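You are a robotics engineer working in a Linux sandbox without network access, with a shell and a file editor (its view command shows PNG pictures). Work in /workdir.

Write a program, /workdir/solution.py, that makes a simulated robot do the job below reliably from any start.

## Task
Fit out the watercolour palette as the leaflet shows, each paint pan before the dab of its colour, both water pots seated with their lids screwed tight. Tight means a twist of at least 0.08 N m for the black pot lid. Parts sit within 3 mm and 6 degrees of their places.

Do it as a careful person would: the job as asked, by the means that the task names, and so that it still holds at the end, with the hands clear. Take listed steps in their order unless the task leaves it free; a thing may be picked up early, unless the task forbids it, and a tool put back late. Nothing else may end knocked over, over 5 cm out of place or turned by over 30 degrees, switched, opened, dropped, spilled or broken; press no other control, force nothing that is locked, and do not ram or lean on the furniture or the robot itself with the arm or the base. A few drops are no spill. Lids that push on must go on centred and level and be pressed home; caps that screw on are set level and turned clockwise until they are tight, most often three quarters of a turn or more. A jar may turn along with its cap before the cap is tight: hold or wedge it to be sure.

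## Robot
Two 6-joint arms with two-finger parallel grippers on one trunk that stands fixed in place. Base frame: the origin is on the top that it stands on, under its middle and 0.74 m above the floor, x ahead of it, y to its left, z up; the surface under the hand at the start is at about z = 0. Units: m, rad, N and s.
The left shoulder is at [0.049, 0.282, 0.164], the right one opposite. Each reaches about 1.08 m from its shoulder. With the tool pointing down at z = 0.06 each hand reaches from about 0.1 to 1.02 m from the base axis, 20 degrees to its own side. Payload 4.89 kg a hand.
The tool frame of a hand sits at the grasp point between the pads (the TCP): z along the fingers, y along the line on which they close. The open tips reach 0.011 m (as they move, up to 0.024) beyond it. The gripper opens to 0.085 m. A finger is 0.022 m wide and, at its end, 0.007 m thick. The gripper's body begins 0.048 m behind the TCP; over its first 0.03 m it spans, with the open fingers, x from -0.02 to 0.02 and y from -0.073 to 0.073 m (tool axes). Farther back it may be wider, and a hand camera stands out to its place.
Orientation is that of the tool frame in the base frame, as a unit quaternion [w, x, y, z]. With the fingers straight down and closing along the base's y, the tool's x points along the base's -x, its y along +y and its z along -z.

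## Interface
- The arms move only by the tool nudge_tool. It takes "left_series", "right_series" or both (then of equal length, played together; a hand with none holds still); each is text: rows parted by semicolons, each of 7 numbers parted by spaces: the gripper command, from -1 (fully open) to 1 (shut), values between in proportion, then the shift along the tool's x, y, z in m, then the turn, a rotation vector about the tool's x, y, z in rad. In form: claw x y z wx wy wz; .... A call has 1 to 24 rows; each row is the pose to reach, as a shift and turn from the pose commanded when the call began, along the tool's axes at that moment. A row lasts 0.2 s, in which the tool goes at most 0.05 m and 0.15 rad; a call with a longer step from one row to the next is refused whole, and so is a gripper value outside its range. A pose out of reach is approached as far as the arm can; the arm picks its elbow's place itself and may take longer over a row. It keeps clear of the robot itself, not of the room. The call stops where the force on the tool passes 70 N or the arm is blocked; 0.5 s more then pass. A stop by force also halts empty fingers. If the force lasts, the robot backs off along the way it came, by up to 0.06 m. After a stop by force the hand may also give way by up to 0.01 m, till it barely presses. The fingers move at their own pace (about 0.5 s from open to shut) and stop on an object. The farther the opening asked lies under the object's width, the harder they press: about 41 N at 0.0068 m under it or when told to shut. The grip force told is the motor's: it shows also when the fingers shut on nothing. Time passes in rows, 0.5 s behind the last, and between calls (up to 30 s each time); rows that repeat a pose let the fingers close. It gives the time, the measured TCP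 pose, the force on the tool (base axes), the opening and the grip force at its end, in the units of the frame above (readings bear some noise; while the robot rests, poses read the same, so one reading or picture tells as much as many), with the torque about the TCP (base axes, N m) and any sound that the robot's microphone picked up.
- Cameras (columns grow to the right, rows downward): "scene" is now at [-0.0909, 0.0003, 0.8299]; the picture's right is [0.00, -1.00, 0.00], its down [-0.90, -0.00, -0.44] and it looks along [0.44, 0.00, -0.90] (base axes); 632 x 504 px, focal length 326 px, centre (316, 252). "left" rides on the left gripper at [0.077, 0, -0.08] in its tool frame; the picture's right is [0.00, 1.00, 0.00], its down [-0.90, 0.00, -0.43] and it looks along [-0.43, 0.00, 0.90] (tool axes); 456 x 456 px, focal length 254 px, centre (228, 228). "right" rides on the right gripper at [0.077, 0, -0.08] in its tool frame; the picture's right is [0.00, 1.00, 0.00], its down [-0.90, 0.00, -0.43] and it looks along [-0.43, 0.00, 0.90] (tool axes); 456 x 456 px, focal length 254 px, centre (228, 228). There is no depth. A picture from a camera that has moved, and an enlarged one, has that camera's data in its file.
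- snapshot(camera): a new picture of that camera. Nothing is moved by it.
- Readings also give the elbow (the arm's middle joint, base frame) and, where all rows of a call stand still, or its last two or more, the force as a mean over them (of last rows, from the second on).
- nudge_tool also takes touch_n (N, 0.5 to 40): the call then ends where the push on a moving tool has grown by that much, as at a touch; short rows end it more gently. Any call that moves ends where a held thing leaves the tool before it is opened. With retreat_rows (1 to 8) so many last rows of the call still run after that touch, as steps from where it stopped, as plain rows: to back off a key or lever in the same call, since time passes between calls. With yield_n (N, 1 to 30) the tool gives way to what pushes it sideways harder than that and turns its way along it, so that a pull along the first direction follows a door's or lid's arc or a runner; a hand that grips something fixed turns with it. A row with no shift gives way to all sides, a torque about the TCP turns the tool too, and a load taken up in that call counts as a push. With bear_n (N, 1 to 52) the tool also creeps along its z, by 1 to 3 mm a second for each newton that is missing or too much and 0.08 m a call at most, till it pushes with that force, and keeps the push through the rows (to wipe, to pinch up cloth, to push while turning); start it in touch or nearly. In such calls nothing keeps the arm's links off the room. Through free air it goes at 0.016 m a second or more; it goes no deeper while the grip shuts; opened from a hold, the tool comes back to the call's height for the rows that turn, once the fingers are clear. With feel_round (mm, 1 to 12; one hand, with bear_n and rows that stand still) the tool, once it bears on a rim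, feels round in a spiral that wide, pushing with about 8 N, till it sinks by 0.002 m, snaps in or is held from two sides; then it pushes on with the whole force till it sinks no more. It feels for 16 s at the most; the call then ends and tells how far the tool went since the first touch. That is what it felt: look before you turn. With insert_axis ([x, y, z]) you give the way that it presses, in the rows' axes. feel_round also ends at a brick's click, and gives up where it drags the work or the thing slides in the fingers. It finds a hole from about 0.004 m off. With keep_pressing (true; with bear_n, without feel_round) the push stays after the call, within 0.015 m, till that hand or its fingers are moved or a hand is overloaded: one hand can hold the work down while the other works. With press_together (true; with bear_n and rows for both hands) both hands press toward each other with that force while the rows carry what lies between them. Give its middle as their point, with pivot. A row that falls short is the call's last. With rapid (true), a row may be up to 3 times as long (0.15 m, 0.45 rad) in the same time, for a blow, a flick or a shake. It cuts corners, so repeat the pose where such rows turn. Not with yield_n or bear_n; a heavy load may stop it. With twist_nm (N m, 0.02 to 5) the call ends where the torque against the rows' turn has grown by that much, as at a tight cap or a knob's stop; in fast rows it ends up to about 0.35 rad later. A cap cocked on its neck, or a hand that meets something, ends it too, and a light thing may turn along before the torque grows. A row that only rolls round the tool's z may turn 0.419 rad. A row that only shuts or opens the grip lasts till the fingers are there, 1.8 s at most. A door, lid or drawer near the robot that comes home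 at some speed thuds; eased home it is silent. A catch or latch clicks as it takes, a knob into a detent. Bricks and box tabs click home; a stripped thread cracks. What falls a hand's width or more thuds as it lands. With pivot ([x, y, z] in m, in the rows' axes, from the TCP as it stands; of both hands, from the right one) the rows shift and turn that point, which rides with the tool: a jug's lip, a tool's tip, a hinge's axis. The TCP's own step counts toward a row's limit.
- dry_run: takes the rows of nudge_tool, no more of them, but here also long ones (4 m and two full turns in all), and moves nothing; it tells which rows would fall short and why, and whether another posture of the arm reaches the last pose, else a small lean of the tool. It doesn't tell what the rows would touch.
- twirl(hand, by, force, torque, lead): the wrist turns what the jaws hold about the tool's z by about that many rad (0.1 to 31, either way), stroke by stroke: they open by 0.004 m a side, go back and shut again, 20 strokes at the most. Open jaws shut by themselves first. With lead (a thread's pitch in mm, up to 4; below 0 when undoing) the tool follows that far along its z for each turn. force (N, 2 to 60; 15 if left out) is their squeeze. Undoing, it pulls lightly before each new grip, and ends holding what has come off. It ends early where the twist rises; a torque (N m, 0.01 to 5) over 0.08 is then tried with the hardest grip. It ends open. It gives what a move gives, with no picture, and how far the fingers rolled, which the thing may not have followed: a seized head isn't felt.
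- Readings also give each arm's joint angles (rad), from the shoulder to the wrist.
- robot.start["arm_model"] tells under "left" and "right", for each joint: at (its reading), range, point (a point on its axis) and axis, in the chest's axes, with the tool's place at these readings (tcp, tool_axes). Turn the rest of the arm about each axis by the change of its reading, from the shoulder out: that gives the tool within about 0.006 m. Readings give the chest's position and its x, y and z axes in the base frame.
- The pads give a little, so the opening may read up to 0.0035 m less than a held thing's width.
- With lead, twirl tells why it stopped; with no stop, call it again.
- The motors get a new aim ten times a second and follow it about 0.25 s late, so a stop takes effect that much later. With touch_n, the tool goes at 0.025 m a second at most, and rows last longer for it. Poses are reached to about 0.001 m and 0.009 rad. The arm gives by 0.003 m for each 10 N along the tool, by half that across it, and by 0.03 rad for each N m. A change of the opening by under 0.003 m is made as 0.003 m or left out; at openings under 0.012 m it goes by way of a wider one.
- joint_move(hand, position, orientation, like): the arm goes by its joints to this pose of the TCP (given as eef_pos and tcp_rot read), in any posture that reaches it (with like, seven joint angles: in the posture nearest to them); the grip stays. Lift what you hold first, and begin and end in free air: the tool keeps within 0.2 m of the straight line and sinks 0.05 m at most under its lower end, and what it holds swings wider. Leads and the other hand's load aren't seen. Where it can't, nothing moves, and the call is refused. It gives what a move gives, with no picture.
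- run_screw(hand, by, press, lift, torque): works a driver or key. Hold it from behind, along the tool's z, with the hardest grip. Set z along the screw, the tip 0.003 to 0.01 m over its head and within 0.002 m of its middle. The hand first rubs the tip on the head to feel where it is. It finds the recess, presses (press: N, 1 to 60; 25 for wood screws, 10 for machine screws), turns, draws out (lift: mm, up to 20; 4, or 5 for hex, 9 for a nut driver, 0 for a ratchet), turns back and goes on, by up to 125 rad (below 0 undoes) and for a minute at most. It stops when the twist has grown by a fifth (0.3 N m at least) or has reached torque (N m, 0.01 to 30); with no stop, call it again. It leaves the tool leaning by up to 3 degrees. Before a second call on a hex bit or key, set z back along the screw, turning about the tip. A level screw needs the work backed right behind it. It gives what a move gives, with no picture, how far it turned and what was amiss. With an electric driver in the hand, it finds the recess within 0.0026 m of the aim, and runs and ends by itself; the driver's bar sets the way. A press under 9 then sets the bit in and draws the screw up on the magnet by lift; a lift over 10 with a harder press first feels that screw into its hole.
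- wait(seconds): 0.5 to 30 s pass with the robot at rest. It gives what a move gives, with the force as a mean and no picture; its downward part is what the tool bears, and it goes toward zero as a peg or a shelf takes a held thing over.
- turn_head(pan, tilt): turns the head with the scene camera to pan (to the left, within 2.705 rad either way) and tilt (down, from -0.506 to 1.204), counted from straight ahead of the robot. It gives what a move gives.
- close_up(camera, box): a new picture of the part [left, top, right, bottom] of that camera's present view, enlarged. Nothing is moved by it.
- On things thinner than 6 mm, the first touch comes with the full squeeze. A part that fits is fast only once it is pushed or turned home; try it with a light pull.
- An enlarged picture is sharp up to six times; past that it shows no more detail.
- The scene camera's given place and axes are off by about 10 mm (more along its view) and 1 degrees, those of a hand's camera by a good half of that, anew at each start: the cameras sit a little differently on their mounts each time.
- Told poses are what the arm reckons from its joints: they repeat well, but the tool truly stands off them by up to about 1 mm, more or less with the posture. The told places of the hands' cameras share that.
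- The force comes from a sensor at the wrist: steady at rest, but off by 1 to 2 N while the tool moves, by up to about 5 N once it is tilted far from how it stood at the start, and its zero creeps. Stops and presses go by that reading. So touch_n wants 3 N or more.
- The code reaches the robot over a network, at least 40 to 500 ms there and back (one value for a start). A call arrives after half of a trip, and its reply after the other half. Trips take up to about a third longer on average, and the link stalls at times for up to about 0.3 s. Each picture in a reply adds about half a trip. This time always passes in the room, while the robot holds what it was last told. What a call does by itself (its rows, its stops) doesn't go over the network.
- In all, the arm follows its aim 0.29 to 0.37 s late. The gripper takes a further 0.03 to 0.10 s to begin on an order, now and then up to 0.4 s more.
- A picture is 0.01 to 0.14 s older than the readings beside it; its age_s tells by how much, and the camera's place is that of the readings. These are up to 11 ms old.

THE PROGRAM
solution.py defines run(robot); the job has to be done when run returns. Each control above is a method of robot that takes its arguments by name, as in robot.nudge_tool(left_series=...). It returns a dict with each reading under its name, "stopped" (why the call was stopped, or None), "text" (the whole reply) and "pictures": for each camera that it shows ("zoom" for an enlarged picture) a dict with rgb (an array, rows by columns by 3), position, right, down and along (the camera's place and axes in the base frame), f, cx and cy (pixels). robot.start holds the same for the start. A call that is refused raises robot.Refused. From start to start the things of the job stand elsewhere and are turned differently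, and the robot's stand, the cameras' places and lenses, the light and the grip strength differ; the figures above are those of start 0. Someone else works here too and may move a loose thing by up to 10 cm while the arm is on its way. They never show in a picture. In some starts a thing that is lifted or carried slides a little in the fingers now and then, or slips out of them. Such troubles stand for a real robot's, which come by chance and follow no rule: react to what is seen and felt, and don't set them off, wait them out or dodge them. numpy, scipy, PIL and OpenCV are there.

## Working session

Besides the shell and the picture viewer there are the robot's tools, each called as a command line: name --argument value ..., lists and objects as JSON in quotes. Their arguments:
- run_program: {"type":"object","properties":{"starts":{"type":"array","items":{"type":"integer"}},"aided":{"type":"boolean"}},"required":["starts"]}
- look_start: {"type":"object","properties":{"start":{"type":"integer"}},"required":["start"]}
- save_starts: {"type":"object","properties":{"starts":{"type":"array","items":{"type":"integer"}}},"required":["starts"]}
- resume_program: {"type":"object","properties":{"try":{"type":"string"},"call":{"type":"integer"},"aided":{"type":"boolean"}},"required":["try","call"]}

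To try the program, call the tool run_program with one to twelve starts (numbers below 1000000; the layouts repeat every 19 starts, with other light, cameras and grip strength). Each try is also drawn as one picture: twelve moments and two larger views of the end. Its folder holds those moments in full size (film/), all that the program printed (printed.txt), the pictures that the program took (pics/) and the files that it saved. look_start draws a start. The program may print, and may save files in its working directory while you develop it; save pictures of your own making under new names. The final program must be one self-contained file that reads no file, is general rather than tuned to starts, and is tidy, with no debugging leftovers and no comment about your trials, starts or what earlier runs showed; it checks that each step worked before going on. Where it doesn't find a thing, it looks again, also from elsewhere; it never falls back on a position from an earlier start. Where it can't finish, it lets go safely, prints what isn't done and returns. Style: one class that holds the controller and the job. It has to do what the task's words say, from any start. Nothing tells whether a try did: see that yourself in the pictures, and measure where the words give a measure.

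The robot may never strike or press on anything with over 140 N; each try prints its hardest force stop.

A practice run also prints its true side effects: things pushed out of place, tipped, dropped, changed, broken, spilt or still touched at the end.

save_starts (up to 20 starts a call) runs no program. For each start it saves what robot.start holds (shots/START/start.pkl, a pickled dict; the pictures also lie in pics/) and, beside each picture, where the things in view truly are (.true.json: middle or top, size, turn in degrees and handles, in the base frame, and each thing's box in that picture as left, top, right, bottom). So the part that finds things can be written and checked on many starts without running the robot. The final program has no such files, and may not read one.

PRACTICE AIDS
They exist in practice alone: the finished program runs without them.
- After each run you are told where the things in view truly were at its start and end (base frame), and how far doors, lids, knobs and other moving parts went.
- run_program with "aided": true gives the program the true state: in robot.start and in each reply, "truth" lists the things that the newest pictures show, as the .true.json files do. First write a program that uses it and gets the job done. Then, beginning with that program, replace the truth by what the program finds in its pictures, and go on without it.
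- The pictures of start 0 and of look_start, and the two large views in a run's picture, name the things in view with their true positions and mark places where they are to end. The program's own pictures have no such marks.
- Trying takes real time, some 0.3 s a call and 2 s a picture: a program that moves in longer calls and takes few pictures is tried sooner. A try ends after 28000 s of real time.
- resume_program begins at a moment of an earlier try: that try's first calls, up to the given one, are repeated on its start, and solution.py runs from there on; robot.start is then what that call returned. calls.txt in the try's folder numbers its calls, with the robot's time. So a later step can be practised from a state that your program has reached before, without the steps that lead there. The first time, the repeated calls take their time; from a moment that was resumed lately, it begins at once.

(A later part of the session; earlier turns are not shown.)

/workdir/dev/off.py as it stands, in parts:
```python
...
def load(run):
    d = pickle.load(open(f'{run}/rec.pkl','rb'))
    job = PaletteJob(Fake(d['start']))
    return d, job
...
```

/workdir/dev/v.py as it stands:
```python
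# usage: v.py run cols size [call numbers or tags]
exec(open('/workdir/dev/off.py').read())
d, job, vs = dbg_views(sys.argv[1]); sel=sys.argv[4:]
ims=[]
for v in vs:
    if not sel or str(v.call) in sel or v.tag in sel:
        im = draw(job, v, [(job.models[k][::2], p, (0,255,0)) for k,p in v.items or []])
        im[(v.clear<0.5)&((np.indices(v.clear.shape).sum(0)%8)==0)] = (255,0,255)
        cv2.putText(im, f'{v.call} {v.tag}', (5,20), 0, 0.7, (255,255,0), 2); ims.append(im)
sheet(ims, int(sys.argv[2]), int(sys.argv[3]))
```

```bash
cd /workdir; sed -n '/mixing dish 1 try 1/,$p' runs/017_start7/log.txt | cut -c1-150; echo; sed -n '/paint pan 8 try 1/,/paint pan 9 try 1/p' runs/017_start8/log.txt | cut -c1-150
```

```text
  874 #628 PLAN mixing dish 1 try 1 dish@[ 481 -417   18] tilt 0 right cost 0.65 w 0.05 lean 0/0 
  880 #632   again ag 0.76 d[-0.01 -0.06  0.24] r[ 0.2  0.3 -0. ]
  891 #640   held ag [0.29 0.67 0.64 0.41 0.68 0.69] d[0.02 0.46 3.38] r[ 0.1 -0.6 -0. ]
  891 #641   palette ag [0.78 0.78] n 91 d[-0.16 -0.44  0.  ] r[ 0.   0.  -0.1]
  899 #645   push 1.8s d[ 0.1  0.1 -0.2] r[-0.2 -0.3  0. ] []
  900 #646   press d[ 0.65  0.42 -1.07] r[-0.  -0.1 -0.1] F [-1.7 -0.8  6.6] calls 5
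  905 #650   again ag 0.84 d[-0.3  -0.44 -0.24] r[-0.2  0.3  0. ]
  905 #651   palette ag [0.7 0.7] n 95 d[-0.16 -0.05  0.  ] r[0. 0. 0.]
  905 #651 PLAN mixing dish 2 try 1 dish@[ 365 -461   16] tilt 18 right cost 0.91 w 0.05 lean 9/10 
  911 #655   again ag 0.84 d[0.03 0.57 0.35] r[ 0.5 -0.2 -0.1]
  924 #663   held ag [0.64 0.65 0.65 0.67 0.63 0.66] d[-0.02  0.15 -2.02] r[ 0.1  0.9 -0. ]
  924 #664   palette ag [] n 63 d[0. 0. 0.] r[0. 0. 0.]
  931 #668   push 1.8s d[-0.2  0.5 -0.7] r[ 0.1 -0.3 -0.1] []
  950 #670   FEEL 16.9s d[-3.9 -3.2 -3.5] r[0.4 0.5 4.4] ['the right tool went since the first touch: [-0.0041, -0.0031, -0.0032]']
  951 #671   press d[-4.25 -3.26  0.76] r[0.3 0.1 4.2] F [-6.9 -2.   9.2] calls 7
  956 #675   again ag 0.90 d[ 1.15  0.7  -0.27] r[-0.4  0.3  0. ]
  956 #676   palette ag [] n 58 d[0. 0. 0.] r[0. 0. 0.]
  956 #676 PLAN mixing dish 2 try 2 dish@[ 394 -121   25] tilt 0 right cost 0.65 w 0.05 lean 0/0 
  960 #680   again ag 0.85 d[ 0.54 -0.01 -0.15] r[ 0.2 -0.1 -0. ]
  969 #688   held ag [0.52 0.62 0.62 0.68 0.64 0.38] d[0.02 0.52 0.72] r[-0.1 -0.3 -0. ]
  969 #689   palette ag [] n 61 d[0. 0. 0.] r[0. 0. 0.]
  977 #693   push 1.8s d[-0.1  0.1 -0.2] r[ 0.1 -0.2  0. ] []
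  989 #695   FEEL 10.9s d[-3.9 -1.7 -4.9] r[-0.8  0.8  4.3] ['the right tool went since the first touch: [-0.004, -0.0019, -0.0047]']
  990 #696   press d[-3.42 -1.5  -0.71] r[-0.7  0.7  4.1] F [-0.6  0.   0.5] calls 7
  995 #700   again ag 0.84 d[-0.24 -0.31 -0.46] r[-0.2  0.2  0. ]
  995 #701   palette ag [] n 64 d[0. 0. 0.] r[0. 0. 0.]
  995 #701 PLAN mixing dish 2 try 3 dish@[ 394 -121   25] tilt 0 right cost 0.65 w 0.05 lean 0/0 
  998 #705   again ag 0.84 d[0.03 0.06 0.07] r[ 0.   0.1 -0. ]
 1008 #713   held ag [0.63 0.63 0.54 0.64 0.64 0.34] d[0.02 0.55 0.46] r[-0.  -0.3 -0. ]
 1008 #714   palette ag [] n 63 d[0. 0. 0.] r[0. 0. 0.]
 1016 #718   push 1.8s d[ 0.2  0.1 -0.5] r[0.3 0.1 0.1] []
 1028 #720   FEEL 11.2s d[-8.5 -2.1 -4.3] r[-1.3 -0.5  0.8] ['the right tool went since the first touch: [-0.0085, -0.002, -0.0045]']
 1029 #721   press d[-7.92 -1.47 -1.15] r[-1.  -0.5  0.7] F [ 6.9 -4.1  0. ] calls 7
 1034 #725   again ag 0.85 d[ 0.58 -0.04 -0.34] r[-0.1  0.2  0. ]
 1034 #726   palette ag [] n 61 d[0. 0. 0.] r[0. 0. 0.]
 1034 #726 PLAN mixing dish 2 try 4 dish@[ 390 -120   25] tilt 0 right cost 0.65 w 0.05 lean 0/0 
 1038 #730   again ag 0.85 d[ 0.08 -0.02  0.03] r[-0.  0. -0.]
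 1047 #738   held ag [0.63 0.63 0.53 0.65 0.65 0.31] d[0.02 0.52 0.09] r[-0.  -0.5 -0. ]
 1047 #739   palette ag [] n 61 d[0. 0. 0.] r[0. 0. 0.]
 1055 #743   push 1.8s d[ 0.3  0.3 -0.2] r[ 0.3 -0.2 -0. ] []
 1072 #745   FEEL 15.5s d[-4.6  2.3 -4.8] r[-0.9  1.1  1.1] ['the right tool went since the first touch: [-0.0045, 0.0022, -0.005]']
 1073 #746   press d[-3.78  2.99 -1.48] r[-0.5  1.3  1.4] F [ 3.  -0.4  1. ] calls 7
 1077 #750   again ag 0.83 d[-0.32 -0.56 -0.48] r[-0.2  0.2  0. ]
 1077 #751   palette ag [] n 71 d[0. 0. 0.] r[0. 0. 0.]
 1077 #751 PLAN mixing dish 2 try 5 dish@[ 393 -116   25] tilt 0 right cost 0.65 w 0.05 lean 0/0 
 1081 #755   again ag 0.84 d[0.04 0.31 0.13] r[ 0.1  0.1 -0. ]
 1090 #763   held ag [0.64 0.64 0.64 0.64 0.64 0.37] d[0.01 0.54 0.27] r[-0.  -0.1  0. ]
 1090 #764   palette ag [] n 61 d[0. 0. 0.] r[0. 0. 0.]
 1099 #769   push 1.8s d[ 0.2  0.1 -0.2] r[-0.3 -0.3 -0.1] []
 1114 #771   FEEL 13.7s d[-4.9  0.9 -4. ] r[2.  0.7 1.5] ['the right tool went since the first touch: [-0.0048, 0.0008, -0.0043]']
 1115 #772   press d[-4.47  0.75 -0.07] r[1.7 0.5 1.7] F [-2.1 -2.9  1.4] calls 8
 1120 #776   again ag 0.85 d[-0.08 -0.4  -0.29] r[-0.3  0.2  0. ]
 1120 #777   palette ag [] n 71 d[0. 0. 0.] r[0. 0. 0.]
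 1120 #777 PLAN mixing dish 2 try 6 dish@[ 393 -118   25] tilt 0 right cost 0.65 w 0.05 lean 0/0 
 1124 #781   again ag 0.85 d[ 0.33  0.06 -0.11] r[ 0.2  0.  -0. ]
 1133 #789   held ag [0.64 0.64 0.64 0.66 0.66 0.37] d[ 0.02  0.53 -0.19] r[ 0.  -0.5 -0. ]
 1133 #790   palette ag [] n 62 d[0. 0. 0.] r[0. 0. 0.]
 1141 #794   push 1.8s d[ 0.4  0.3 -0.5] r[-0.4 -0.2  0. ] []
 1147 #797   FEEL 3.7s d[-1.9  0.3 -0.2] r[-0.6 -0.3  0.3] ['the right tool went since the first touch: [-0.0017, 0.0004, -0.0004]']
 1148 #798   press d[-1.38  1.92  2.2 ] r[-0.8 -0.5  0.3] F [ 0.  -1.2  0.7] calls 8
 1152 #802   again ag 0.77 d[ 0.12 -0.18  2.46] r[ 1.1 -7.2 -0. ]
 1152 #803   palette ag [] n 69 d[0. 0. 0.] r[0. 0. 0.]
 1152 #803 PLAN mixing dish 2 try 7 dish@[ 396 -117   27] tilt 7 right cost 0.66 w 0.05 lean 7/0 
 1156 #807   again ag 0.86 d[-0.33  0.14  0.26] r[-0.3  0.3 -0. ]
 1166 #815   held ag [0.67 0.67 0.67 0.68 0.68 0.67] d[0.02 0.43 0.05] r[-0.4 -1.4 -0. ]
 1166 #816   palette ag [] n 73 d[0. 0. 0.] r[0. 0. 0.]
 1173 #820   push 1.8s d[ 0.   0.2 -0.3] r[-0.2 -0.1  0. ] []
 1184 #822   FEEL 9.8s d[-3.9  2.3 -3.1] r[1.2 0.8 1.2] ['the right tool went since the first touch: [-0.0038, 0.0025, -0.0029]']
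 1185 #823   press d[-3.11  2.36  1.06] r[0.8 0.8 1.2] F [-0.6  0.7  0.7] calls 7
 1190 #827   again ag 0.88 d[-1.11 -0.01 -0.31] r[-0.2  0.3  0. ]
 1190 #828   palette ag [0.4  0.73] n 87 d[-3.82  2.97  0.  ] r[ 0.   0.  -0.2]
 1204 #849   palette ag [0.94 0.94] n 1287 d[ 0.   -0.32  0.  ] r[0. 0. 0.]
 1204 #849 STOCK [ 0.3  -0.02  0.01] r0.18 views 3 cpu 1 gone [] new 0 [] missing {}

  479 #302 PLAN paint pan 8 try 1 pan@[189 228  15] tilt 26 left cost 1.85 w 0.021 lean 20/20 STAGE [0.39 0.23 0.02] tilt 0
  486 #306   again ag 0.99 d[-0.18  0.27 -0.58] r[0.4 0.2 0.1]
  500 #314   held ag [0.9  0.91 0.91 0.91 0.74 0.61] d[ 0.01 -0.82  1.88] r[-0.  0. -0.]
  507 #317   press d[ 0.61  0.24 -1.02] r[-0.3 -0.1 -0. ] F [0.4 0.2 0.9] calls 3
  512 #321   again ag 0.99 d[-0.69 -0.08 -0.35] r[-0.   0.2 -0.2]
  512 #321 PLAN paint pan 8 try 2 pan@[385 230  16] tilt 0 left cost 0.92 w 0.032 lean 0/0 
  518 #325   again ag 0.98 d[-0.29 -0.29 -0.28] r[-0.1  0.1 -0. ]
  531 #333   held ag [0.5  0.6  0.58 0.58 0.63 0.67] d[-0.01 -0.34  4.37] r[-0.3  2.6  0.4]
  531 #334   palette ag [0.93 0.93] n 339 d[0.22 0.28 0.  ] r[ 0.  0. -0.]
  540 #338   push 2.0s d[ 0.1 -0.1 -0.1] r[0.1 0.1 0. ] []
  542 #339   press d[-0.25 -0.49  1.33] r[-0.   0.   0.2] F [-1.8  1.1  8.5] calls 5
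  547 #343   again ag 0.90 d[3.68 0.26 1.36] r[-0.5  0.1  0.9]
  547 #344   palette ag [0.93 0.93] n 336 d[-0.03 -0.28  0.  ] r[0. 0. 0.]
  547 #344 PLAN paint pan 8 try 3 pan@[425 -30  24] tilt 0 left cost 0.90 w 0.032 lean 0/0 
  552 #348   again FAILED ag 0.84 d[0. 0. 0.] r[0. 0. 0.]
  562 #357   go FAILED right [ 0.57 -0.02  0.2 ] [-0.52 -0.04 -0.85]
  575 #371   palette ag [0.93 0.93] n 1164 d[0.87 0.88 0.  ] r[ 0.  0. -0.]
  575 #371 confirm pan@[425 -29  25] tilt 2 None ag 0.70 n 301 d[-0.53  0.75  1.11] r[0.4 2.3 0.7]
  575 #371 STOCK [ 0.43 -0.03  0.01] r0.13 views 3 cpu 1 gone [] new 0 [] missing {}
  575 #371   pick FAILED
  575 #371 PLAN paint pan 8 try 4 pan@[425 -29  25] tilt 2 left cost 0.90 w 0.032 lean 2/0 
  588 #377   again FAILED ag 0.73 d[0. 0. 0.] r[0. 0. 0.]
  612 #401   palette ag [0.97 0.97] n 1136 d[0.16 0.16 0.  ] r[ 0.  0. -0.]
  612 #401 STOCK [ 0.42 -0.03  0.01] r0.13 views 3 cpu 1 gone [] new 0 [] missing {}
  612 #401   pick FAILED
  612 #401 PLAN paint pan 8 try 5 pan@[423 -29  26] tilt 7 left cost 0.91 w 0.032 lean 7/0 
  624 #407   again ag 0.99 d[-2.11 -0.61 -2.28] r[ 1.1  8.4 -0.2]
  624 #407   pick FAILED
  624 #407 PLAN paint pan 8 try 6 pan@[421 -30  24] tilt 16 left cost 1.16 w 0.032 lean 16/0 
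  629 #411   again ag 0.99 d[-0.37  0.07 -0.72] r[ 0.3 -0.2  0.1]
  640 #419   held ag [0.78 0.77 0.78 0.76 0.68 0.68] d[-0.01 -0.8  -0.55] r[-0.2  0.2  0.2]
  640 #420   palette ag [0.89 0.89] n 343 d[-1.01 -0.77  0.  ] r[0. 0. 0.]
  650 #424   push 2.0s d[ 0.  -0.3 -0.2] r[-0.2 -0.1 -0. ] []
  651 #425   press d[ 0.38 -0.32 -1.48] r[-0.3 -0.4  0.1] F [0.5 0.3 7. ] calls 5
  656 #429   again ag 0.99 d[-0.98 -0.02 -0.55] r[-0.2  0.8 -0.1]
  656 #430   palette ag [0.9 0.9] n 335 d[-0.19 -0.15  0.  ] r[ 0.  0. -0.]
  656 #430 PLAN paint pan 9 try 1 pan@[294 200  17] tilt 0 left cost 0.91 w 0.032 lean 0/0 
```

```bash
cd /workdir; export OMP_NUM_THREADS=1 OPENBLAS_NUM_THREADS=1; python dev/v.py runs/017_start8 3 456 314 333 343 407 419 429; python - <<'EOF'
import pickle
d=pickle.load(open('/workdir/runs/017_start8/rec.pkl','rb'))
for c in (325,333,343):
    r=d['log'][c-1][2]; print(c,r['left_eef_pos'],r['left_tcp_rot'],[ (t['centre'],t.get('yaw'),t.get('tilt')) for t in r['truth'] if 'green' in t['name']])
for c in range(326,332): r=d['log'][c-1][2]; print(c,d['log'][c-1][0],r.get('left_eef_pos'),r.get('left_gripper_width'))
EOF
```

```text
Traceback (most recent call last):
  File "<stdin>", line 4, in <module>
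KeyError: 'left_eef_pos'
```

View /tmp/v.png

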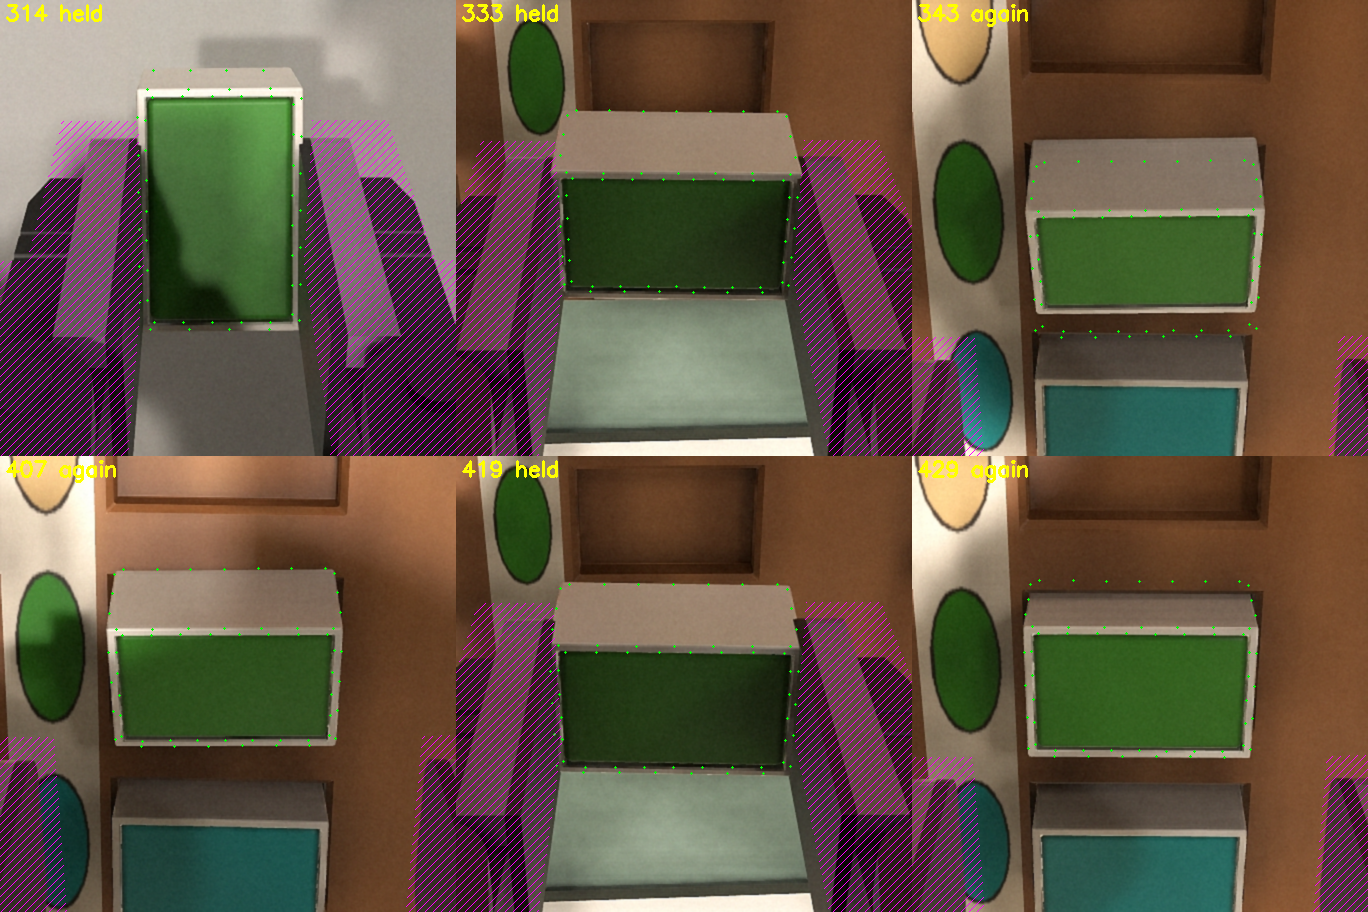

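```bash
cd /workdir; wc -l src/*.py; cat src/00_head.py src/10_vision.py
```

```text
  261 src/00_head.py
  200 src/10_vision.py
  260 src/20_motion.py
  149 src/30_setup.py
  168 src/40_detect.py
   94 src/45_stock.py
  164 src/50_plan.py
  269 src/60_handle.py
   85 src/70_job.py
 1650 total
"""Fits out the watercolour palette: paint pans, water pots, lids, brushes and dishes.

Every part is found by fitting an edge model of it to the pictures. Grasps and
paths are planned against a height map of what has been found.
"""
import itertools
from types import SimpleNamespace

import cv2
import numpy as np
from scipy.optimize import least_squares, linear_sum_assignment
from scipy.spatial.transform import Rotation

X, Y, Z = np.eye(3)
NONE = np.zeros(3)
DOWN = np.diag([-1.0, 1.0, -1.0])
SIDE = {"left": 1, "right": -1}
OTHER = {"left": "right", "right": "left"}

# The robot.
ARM_BASE = np.array([0.06, 0.42, 0.164])
UPPER_ARM, FOREARM, WRIST_OFFSET, WRIST_LINK, HAND_LENGTH = 0.425, 0.392, 0.134, 0.1, 0.242
ELBOW_LIMIT, ROLL_LIMIT = 2.80, 2.88
FULL_OPENING = 0.085
ROW_SHIFT, ROW_TURN, MAX_ROWS = 0.047, 0.143, 24
ROBOT_FEET = [(0.06, 0.42, 0.08, 0.1), (0.06, -0.42, 0.08, 0.1), (-0.01, 0, 0.06, 0.9)]  # x, y, radius, top
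MAST = [((0, 0, 0), (-0.09, 0, 0.8), 0.02), ((-0.01, 0, 0), (-0.01, 0, 0.035), 0.045)]  # two ends and a radius
SELF_MARGIN, WALL_MARGIN = 0.035, 0.012
PARKING = {"left": np.array([0.50, 0.40, 0.40]), "right": np.array([0.55, -0.30, 0.42])}
ROOMY_SPOT = np.array([0.38, 0.28, 0])

# The furnishings. The palette's frame lies in the middle of its top face. Walls rise at the table's far and right edges.
TABLE_SIZE, WALL_SIDES = (0.850, 1.238), (X, -Y)
PALETTE_SIZE, PALETTE_TOP = (0.296, 0.220), 0.020
MAT_SIZE, MAT_TOP = (0.300, 0.260), 0.009
LEAFLET_WIDTH, LEAFLET_SLOPE, LEAFLET_LEAN = 0.420, 0.297, 0.55
PAN_PITCH = 0.033
PAN_PLACES = [(-0.128 + PAN_PITCH * column, 0.072 - 0.060 * row) for row in range(2) for column in range(6)]
DAB_OFFSET = 0.026
POT_PLACES = [(0.112, 0.074), (0.112, 0.004)]
DISH_PLACES = [(0.044, -0.072), (0.110, -0.072)]
BRUSH_PLACES = {"red": (-0.068, -0.052), "blue": (-0.068, -0.088)}
REST_OFFSET, REST_FLOOR, REST_TOP = 0.026, 0.008, 0.016

# The parts: their boxes, and how deep they sit in their places.
SIZE = {
    "pan": np.array([0.021, 0.032, 0.015]),
    "pot": np.array([0.036, 0.036, 0.038]),
    "lid": np.array([0.037, 0.037, 0.015]),
    "dish": np.array([0.050, 0.050, 0.018]),
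    "brush": np.array([0.145, 0.012, 0.012]),
}
STOCK = {"pan": 12, "pot": 2, "lid": 2, "dish": 2, "brush": 2}
SEAT_DEPTH = {"pan": 0.005, "pot": 0.009, "dish": 0.004, "brush": -REST_FLOOR}
SEAT_SHIFT, SEAT_TURN, SEAT_TILT = 0.0023, np.radians(4.5), np.radians(2.8)
POCKETED = ("pan", "pot", "dish")
POT_BODY = 0.026
TALLEST_PART = 0.047

# The lids' thread. The twist is what a lid is tightened to, with a margin over the 0.08 N m asked.
THREAD_PITCH, THREAD_TRAVEL, TIGHT_TWIST = 0.003, 0.0048, 0.13
STROKE, STROKE_ROW, LAST_STEP, LAST_STEPS = 2.4, 0.12, 0.04, 15

# Handling. A grip's depth is how far the finger tips reach past the part's middle.
GRIP_DEPTHS = {"pan": (0.005, 0.0025, 0.0007, -0.001, -0.0025, -0.004), "pot": (0.008, 0.005, 0.002, -0.001, -0.004),
               "lid": (0.0035, 0.0015, -0.001, -0.0035), "dish": (0.003, 0.001, -0.001, -0.004), "brush": (0.009, 0.0065, 0.004, 0.002)}
RIM_HEIGHT = {"pan": 0.0022, "pot": 0.003, "lid": 0.0025, "dish": 0.0008}  # a part that bears this high has missed its pocket
SEATING_PUSH = 8
GRIP_PLAY, SQUEEZE, HOVER = 0.009, 0.012, 0.045
MOST_TRIES = 24

# The leeway of a fit for a thing that stands level: shifts in m, then turns in rad.
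LEVEL = (1, 1, 1e-5, 1e-5, 1e-5, 1)

# The height map.
MAP_CORNER, MAP_CELL, MAP_SHAPE = np.array([-0.2, -0.9]), 0.002, (600, 1000)


def unit(vector):
    return vector / np.maximum(np.linalg.norm(vector, axis=-1, keepdims=True), 1e-12)


def turn(vector):
    return Rotation.from_rotvec(vector).as_matrix()


def turn_vector(matrix):
    return Rotation.from_matrix(matrix).as_rotvec()


def wrap(angle):
    return (angle + np.pi) % (2 * np.pi) - np.pi


def angle_between(first, second):
    return np.arccos(np.clip(np.dot(first, second), -1, 1))


def swing(start, end):
    """The shortest rotation vector that takes one unit vector to another."""
    return unit(np.cross(start, end)) * angle_between(start, end)


def frame(position, rotation=np.eye(3)):
    pose = np.eye(4)
    pose[:3, :3], pose[:3, 3] = rotation, position
    return pose


def inverse(pose):
    return frame(-pose[:3, :3].T @ pose[:3, 3], pose[:3, :3].T)


def shifted(pose, shift):
    return frame(pose[:3, 3] + shift, pose[:3, :3])


def carry(pose, points):
    return np.asarray(points) @ pose[:3, :3].T + pose[:3, 3]


def gap(pose, other):
    """The distance and the angle between two poses."""
    return np.linalg.norm((pose - other)[:3, 3]), np.linalg.norm(turn_vector(pose[:3, :3].T @ other[:3, :3]))


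def rod_distances(points, starts, spans):
    """For each of many cases, the distances from some points to some straight lines between two ends."""
    lengths = (spans ** 2).sum(2)[:, None] + 1e-9
    along = points @ spans.transpose(0, 2, 1) - (starts * spans).sum(2)[:, None]
    direct = (points ** 2).sum(2)[..., None] - 2 * points @ starts.transpose(0, 2, 1) + (starts ** 2).sum(2)[:, None]
    share = np.clip(along / lengths, 0, 1)
    return np.sqrt(np.maximum(direct - share * (2 * along - share * lengths), 0))


def grid(*axes):
    return np.stack(np.meshgrid(*axes, indexing="ij"), -1).reshape(-1, len(axes))


def span(half, step):
    """Evenly spaced values from -half to half."""
    return np.linspace(-half, half, 2 * int(round(half / step)) + 1)


def sample(image, pixels):
    """Bilinear samples of an image at a two-dimensional array of pixels; zero outside it."""
    return cv2.remap(image, np.ascontiguousarray(pixels, np.float32), None, cv2.INTER_LINEAR)


# An edge model is an array with one row for each point on an edge: its place, the
# edge's direction, the normals of the two faces that meet there, the direction of its
# brighter side where that is known, and a radius. With a radius, the point lies on the
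# axis of something round and stands for its outline.

def edge_line(start, end, step, face=NONE, other_face=NONE, bright=NONE):
    start, end = np.array(start, float), np.array(end, float)
    count = max(2, round(np.linalg.norm(end - start) / step))
    points = start + np.outer((np.arange(count) + 0.5) / count, end - start)
    return np.c_[points, np.tile(np.r_[unit(end - start), face, other_face, bright, 0], (count, 1))]


def edge_rectangle(middle, size, step, face=Z, wall=0, bright=0):
    """A level rectangle. Wall and bright count outward; a wall of 0 is a flat mark."""
    edges = []
    for out, along in ((X, Y), (-X, Y), (Y, X), (-Y, X)):
        centre, half = np.array(middle) + out * np.r_[size, 0] / 2, along * np.r_[size, 0] / 2
        edges.append(edge_line(centre - half, centre + half, step, face, wall * out if wall else face, bright * out))
    return np.vstack(edges)


def edge_oval(middle, radii, count, face=Z, wall=0, bright=0):
    angles = (np.arange(count) + 0.5) * 2 * np.pi / count
    radii = np.r_[np.broadcast_to(radii, 2), 0]
    out = np.c_[np.cos(angles), np.sin(angles), np.zeros(count)]
    faces = np.tile(face, (count, 1))
    return np.c_[middle + out * radii, unit(np.cross(Z, out) * radii), faces,
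                 wall * out if wall else faces, bright * out, np.zeros(count)]


def edge_box(size, bottom, top, step):
    edges = [edge_rectangle(top * Z, size, step, Z, 1, -1), edge_rectangle(bottom * Z, size, step, -Z, 1)]
    for x, y in grid([-1, 1], [-1, 1]):
        corner = np.array([x * size[0], y * size[1], 0]) / 2
        edges.append(edge_line(corner + bottom * Z, corner + top * Z, step, x * X, y * Y))
    return np.vstack(edges)


def edge_round(heights, radii, step):
    """The two outlines of a shape that is round about z."""
    edges = np.vstack([edge_line(heights[0] * Z, heights[-1] * Z, step), edge_line(heights[-1] * Z, heights[0] * Z, step)])
    edges[:, 15] = np.interp(edges[:, 2], heights, radii)
    return edges


def posed(model, pose):
    edges = model.copy()
    edges[:, :15] = (model[:, :15].reshape(-1, 3) @ pose[:3, :3].T).reshape(-1, 15)
    edges[:, :3] += pose[:3, 3]
    return edges


def edge_models():
    palette = [edge_rectangle(NONE, PALETTE_SIZE, 0.006, Z, 1)]
    palette += [edge_rectangle((-0.0455, y + DAB_OFFSET, 0), (0.198, 0.014), 0.005, bright=-1) for _, y in PAN_PLACES[::6]]
    dabs = [edge_oval((x, y + DAB_OFFSET, 0), (0.01233, 0.0053), 14, bright=1) for x, y in PAN_PLACES]
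    pockets = [edge_rectangle((x, y, 0), (0.0237, 0.0347), 0.006, bright=1) for x, y in PAN_PLACES]
    pockets += [edge_rectangle((x, y, 0), (0.039, 0.039), 0.004, bright=1) for x, y in POT_PLACES]
    pockets += [edge_oval((x, y, 0), 0.0264, 40, bright=1) for x, y in DISH_PLACES]
    sheet = edge_rectangle(LEAFLET_SLOPE / 2 * X, (LEAFLET_SLOPE, LEAFLET_WIDTH), 0.008)

    pan = [edge_box(SIZE["pan"][:2], -0.0075, 0.0075, 0.0025),
           edge_rectangle(0.0075 * Z, SIZE["pan"][:2] - 0.002, 0.002, bright=1)]
    pot = [edge_box(SIZE["pot"][:2], -0.019, POT_BODY - 0.019, 0.004), edge_round((0.011, 0.019), (0.015, 0.015), 0.003),
           edge_oval(0.019 * Z, 0.015, 36, bright=-1), edge_oval(0.019 * Z, 0.0124, 36, bright=1)]
    dish = [edge_oval(0.0083 * Z, 0.0249, 60, Z, 1, -1), edge_oval(0.009 * Z, 0.0223, 60, bright=1),
            edge_oval(-0.007 * Z, 0.025, 50, -Z, 1), edge_round((-0.007, 0.008), (0.025, 0.025), 0.003)]
    lid = [edge_oval(0.0072 * Z, 0.018, 48, Z, 1), edge_oval(-0.0073 * Z, 0.0182, 48, -Z, 1),
           edge_round((-0.0075, 0.0065), (0.0188, 0.0188), 0.003)]
    brush = [edge_round((-0.0725, -0.0425, 0.034), (0.0025, 0.006, 0.006), 0.002),
             edge_oval(0.034 * Z, 0.006, 24, NONE, 1), edge_oval(0.0545 * Z, 0.004, 16, NONE, 1),
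             edge_oval(-0.0725 * Z, 0.0025, 12, NONE, 1)]
    return {
        "board": np.vstack(palette),
        "palette": np.vstack(palette + dabs),
        "pockets": np.vstack(palette + dabs + pockets),
        "mat": edge_rectangle(NONE, MAT_SIZE, 0.008, Z, 1, -1),
        "table": edge_rectangle(NONE, TABLE_SIZE, 0.02),
        "leaflet": posed(sheet, frame(0.005 * Z, turn((LEAFLET_LEAN - np.pi / 2) * Y))),
        "pan": np.vstack(pan),
        "pot": np.vstack(pot),
        "dish": np.vstack(dish),
        "lid": np.vstack(lid),
        "brush": posed(np.vstack(brush), frame(NONE, turn(np.pi / 2 * Y))),
    }


class PaletteJob:
    """The controller of both arms and the job that it does with them."""

    def __init__(self, robot):
        self.robot = robot
        self.reading = dict(robot.start)
        self.models = edge_models()
        self.aim = {hand: self.measured(hand) for hand in SIDE}
        self.opening = {hand: FULL_OPENING for hand in SIDE}
        self.mount = {hand: inverse(self.told_camera(robot.start["pictures"][hand])) @ self.aim[hand] for hand in SIDE}
        self.correction = {camera: np.eye(4) for camera in ("left", "right", "scene")}
        self.palette = self.leaflet = None
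        self.mats = {}
        self.walls = []
        self.cradles = []
        self.parts = []
        self.slots = []
        self.stock = dict(STOCK)
        self.load = None
        self.failures = []
        self.phantoms = []
        self.surveyed = []
        self.parked = {hand: True for hand in SIDE}
        self.grips = {kind: self.possible_grips(kind) for kind in SIZE}

    # ----------------------------------------------------------------- pictures

    @staticmethod
    def told_camera(picture):
        axes = np.array([picture["right"], picture["down"], picture["along"]]).T
        return frame(picture["position"], Rotation.from_matrix(axes).as_matrix())

    @staticmethod
    def project(view, points):
        local = (points - view.pose[:3, 3]) @ view.pose[:3, :3]
        return local[..., :2] / np.maximum(local[..., 2:], 1e-3) * view.focal + view.centre

    @staticmethod
    def joined(images, axis):
        """Joins images, evening out their exposures."""
        gains = [1.0]
        for before, after in zip(images, images[1:]):
            gains.append(gains[-1] * np.median((before.take(-1, axis) + 1) / (after.take(0, axis) + 1)))
        return np.concatenate([image * np.float32(gain / np.mean(gains)) for image, gain in zip(images, gains)], axis)

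    def make_view(self, camera, pictures):
        """One view from rows of pictures that adjoin each other."""
        first = pictures[0][0]
        rows = [self.joined([picture["rgb"].astype(np.float32) for picture in row], 1) for row in pictures]
        rgb = self.joined(rows, 0)
        told = self.told_camera(first)
        view = SimpleNamespace(
            camera=camera, told=told, pose=told @ self.correction[camera], focal=first["f"],
            centre=np.array([first["cx"], first["cy"]]) - 0.5, fields={},
            image=cv2.GaussianBlur(rgb, (0, 0), 0.7), clear=np.ones(rgb.shape[:2], np.float32))
        if camera != "scene":
            view.tool = told @ self.mount[camera]
            view.opening = self.reading[f"{camera}_gripper_width"]
        return view

    def photo(self, camera, points=None, tiles=1):
        """A picture of the whole view, or an enlarged one (tiles by tiles) of the given points."""
        if points is None:
            reply = self.robot.snapshot(camera=camera)
            return self.make_view(camera, [[reply["pictures"][camera]]])
        whole = self.robot.start["pictures"][camera]
        told = self.told_camera(whole) if camera == "scene" else self.aim[camera] @ inverse(self.mount[camera])
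        if camera == "scene":
            told = self.head_camera
        lens = SimpleNamespace(pose=told @ self.correction[camera], focal=whole["f"], centre=(whole["cx"], whole["cy"]))
        full = np.array(whole["rgb"].shape[1::-1])
        pixels = np.clip(self.project(lens, points), 0, full)
        share = np.clip((np.ptp(pixels, axis=0) / full).max() / tiles, 1 / 6, 1 / tiles)
        size = (full * share).astype(int)
        corner = np.clip((pixels.min(0) + pixels.max(0) - size * tiles) / 2, 0, full - size * tiles).astype(int)
        boxes = [[np.r_[corner + size * (i, j), corner + size * (i + 1, j + 1)].tolist() for i in range(tiles)] for j in range(tiles)]
        return self.make_view(camera, [[self.robot.close_up(camera=camera, box=box)["pictures"]["zoom"] for box in row] for row in boxes])

    def hide(self, view, points):
        """Marks the outline of a solid that stands in the way as not to be looked at."""
        hull = cv2.convexHull(np.clip(self.project(view, points), -2e4, 2e4).astype(np.int32))
        cv2.fillConvexPoly(view.clear, hull, 0)

    def hide_fingers(self, view):
        half, tip = view.opening / 2, self.tip_length(view.opening)
        for side in (-1, 1):
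            pad = grid([-0.012, 0.012], [half - 0.001, half + 0.009], [tip + 0.001, tip - 0.035])
            links = np.vstack([grid([-0.015, 0.015], [half - 0.001, half + 0.016], [tip - 0.03]),
                               grid([-0.02, 0.02], [half - 0.003, half + 0.036], [tip - 0.05]),
                               grid([-0.02, 0.02], [0.008, 0.075], [-0.06])])
            for solid in (pad, links):
                self.hide(view, carry(view.tool, solid * (1, side, 1)))
        self.hide(view, carry(view.tool, grid([-0.022, 0.022], [-0.07, 0.07], [-0.046, -0.07])))
        return view

    # -------------------------------------------------------------- edge models

    def edges_in_sight(self, view, edges):
        """The edges that face the camera, with their pixels and their directions in the picture."""
        rays = unit(view.pose[:3, 3] - edges[:, :3])
        facing = np.maximum((rays * edges[:, 6:9]).sum(1), (rays * edges[:, 9:12]).sum(1))
        endwise = np.abs((rays * edges[:, 3:6]).sum(1))
        keep = ((facing > 0.12) | (edges[:, 15] > 0)) & (endwise < 0.97)
        edges = edges[keep]
        edges[:, :3] += unit(np.cross(edges[:, 3:6], rays[keep])) * edges[:, 15:]
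        pixels = self.project(view, edges[:, :3])
        return edges, pixels, unit(self.project(view, edges[:, :3] + 1e-3 * edges[:, 3:6]) - pixels)

    def match(self, view, model, pose, reach):
        """Looks across each model edge for the picture's edge within reach.

        Returns the model's points, the normals of the planes through the camera and
        the edges found, and how distinct these edges are, from 0 to 1.
        """
        edges, pixels, along = self.edges_in_sight(view, posed(model, pose))
        if len(edges):
            seen = sample(view.clear, pixels[None])[0] > 0.99
            edges, pixels, along = edges[seen], pixels[seen], along[seen]
        if not len(edges):
            return np.zeros((0, 3)), np.zeros((0, 3)), np.zeros(0)
        across = np.c_[-along[:, 1], along[:, 0]]
        scale = view.focal / np.linalg.norm(edges[:, :3] - view.pose[:3, 3], axis=1)
        radius = np.maximum(reach * scale, 1.0)
        offsets = span(np.ceil(radius.max()) + 2, 0.5)
        ruler = pixels[:, None] + across[:, None] * offsets[:, None]
        sideways = (along * np.clip(0.0004 * scale, 0.8, 3)[:, None])[:, None]
        profile = sum(sample(view.image, ruler + k * sideways) for k in (-1, 0, 1)) / 3
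        usable = sample(view.clear, ruler) > 0.99
        change = profile[:, 4:] - profile[:, :-4]
        steepness = np.linalg.norm(change, axis=2)
        contrast = steepness / (profile[:, 2:-2].mean(2) + 25) * (usable[:, 4:] & usable[:, :-4])

        brighter = np.sign(((self.project(view, edges[:, :3] + 1e-3 * edges[:, 12:15]) - pixels) * across).sum(1).round(6))
        brighter[edges[:, 8] < 0.5] = 0
        contrast[brighter[:, None] * change.sum(2) < 0] = 0

        offsets, contrast = offsets[3:-3], contrast[:, 1:-1]
        peak = (steepness[:, 1:-1] >= steepness[:, :-2]) & (steepness[:, 1:-1] > steepness[:, 2:])
        nearness = np.exp(-(offsets / radius[:, None]) ** 2) * (np.abs(offsets) <= radius[:, None] + 0.25)
        distinct = peak * contrast ** 2 / (contrast ** 2 + 0.07 ** 2)
        rows, best = np.arange(len(edges)), (distinct * contrast ** 0.25 * nearness).argmax(1)
        before, at, after = (steepness[rows, best + k] for k in range(3))
        found = offsets[best] + np.clip(0.25 * (before - after) / np.minimum(before - 2 * at + after, -1e-6), -0.25, 0.25)
        rays = np.c_[(pixels + across * found[:, None] - view.centre) / view.focal, np.ones(len(edges))]
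        planes = unit(np.cross(rays, np.c_[along, np.zeros(len(edges))])) @ view.pose[:3, :3].T
        return edges[:, :3], planes, distinct[rows, best] * (nearness[rows, best] > 0)

    def fit(self, model, pose, views, reaches, leeway, axes=np.eye(3)):
        """Draws a model onto the edges in the views.

        Leeway tells how far it may be expected to shift along and turn about the axes.
        """
        start, stiffness = pose, (0.0005 / np.array(leeway, float)) ** 2
        for reach in reaches:
            matches = [self.match(view, model, pose, reach) for view in views]
            points, planes, weights = (np.concatenate(part) for part in zip(*matches))
            levels = np.concatenate([found[1] @ view.pose[:3, 3] for view, found in zip(views, matches)])
            local = carry(inverse(pose), points)
            for _ in range(3):
                arms = local @ pose[:3, :3].T
                misses = ((arms + pose[:3, 3]) * planes).sum(1) - levels
                slopes = np.c_[planes @ axes, np.cross(arms, planes) @ axes]
                weighted = slopes.T * weights / (1 + (misses / (0.35 * reach)) ** 2)
                strayed = np.r_[(pose[:3, 3] - start[:3, 3]) @ axes, turn_vector(pose[:3, :3] @ start[:3, :3].T) @ axes]
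                step = -np.linalg.solve(weighted @ slopes + np.diag(stiffness), weighted @ misses + stiffness * strayed)
                pose = frame(pose[:3, 3] + axes @ step[:3], turn(axes @ step[3:]) @ pose[:3, :3])
        return pose

    def support(self, model, pose, views, reach=0.0006):
        """For each model point in sight, how well the pictures bear it out, from 0 to 1."""
        return np.concatenate([self.match(view, model, pose, reach)[2] for view in views])

    def agreement(self, model, pose, views, reach=0.0006):
        support = self.support(model, pose, views, reach)
        return support.sum() / max(len(support), 25)

    @staticmethod
    def edge_field(view, blur):
        """The edges of a picture as vectors at twice their angle, spread by some pixels."""
        blur = round(2 * blur + 0.5) / 2
        if blur not in view.fields:
            level = view.image.mean(2, keepdims=True) + 25
            dx, dy = (cv2.Sobel(view.image, -1, k, 1 - k, scale=0.25) / level for k in (1, 0))
            xx, yy, xy = (dx * dx).sum(2), (dy * dy).sum(2), (dx * dy).sum(2)
            field = np.dstack([xx - yy, 2 * xy]) * (view.clear / (xx + yy + 0.12 ** 2))[..., None]
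            view.fields[blur] = cv2.GaussianBlur(field, (0, 0), blur)
        return view.fields[blur]

    def search(self, model, poses, shifts, views, blur):
        """Tries a model at each of the poses with each of the shifts.

        Returns the poses with their best shifts, the best of them first.
        """
        found = []
        for pose in poses:
            edges, total, count = posed(model, pose), np.zeros(len(shifts)), 1
            for view in views:
                seen, _, along = self.edges_in_sight(view, edges)
                if len(seen):
                    field = self.edge_field(view, blur * view.focal / np.linalg.norm(pose[:3, 3] - view.pose[:3, 3]))
                    axes = view.pose[:3, :3].astype(np.float32)
                    local = (shifts.astype(np.float32) @ axes)[:, None] + (seen[:, :3] - view.pose[:3, 3]).astype(np.float32) @ axes
                    pixels = local[..., :2] * (view.focal / local[..., 2:]) + view.centre.astype(np.float32)
                    wanted = np.c_[along[:, 1] ** 2 - along[:, 0] ** 2, -2 * along[:, 0] * along[:, 1]]
                    total += sample(field, pixels).reshape(len(shifts), -1) @ wanted.ravel().astype(np.float32)
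                    count += len(seen)
            found.append((total.max() / np.sqrt(count), shifted(pose, shifts[total.argmax()])))
        return [pose for _, pose in sorted(found, key=lambda entry: -entry[0])]

    def find_flat(self, name, middle, extent, yaws, views):
        """Finds a thing that stands level on the table within an extent around the middle."""
        model, guesses = self.models[name], [frame(middle, turn(yaw * Z)) for yaw in yaws]
        shifts = grid(span(0.024, 0.008), span(0.024, 0.008), [0])
        rough = [self.search(model[::3], guesses, block + shifts, views, 0.005)[0]
                 for block in grid(span(extent[0], 0.05), span(extent[1], 0.05), [0])]
        poses = [self.fit(model, pose, views, (0.012, 0.008, 0.005, 0.003), LEVEL) for pose in rough]
        scores = [self.agreement(model, pose, views, 0.002) for pose in poses]
        return poses[np.argmax(scores)], max(scores)

    def without(self, views, parts):
        """Copies of the views in which the parts are hidden."""
        views = [SimpleNamespace(**{**vars(view), "clear": view.clear.copy(), "fields": {}}) for view in views]
        for view, part in itertools.product(views, parts):
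            self.hide(view, carry(part.pose, self.outline(part.kind) * (1 + 0.003 / SIZE[part.kind])))
        return views
```

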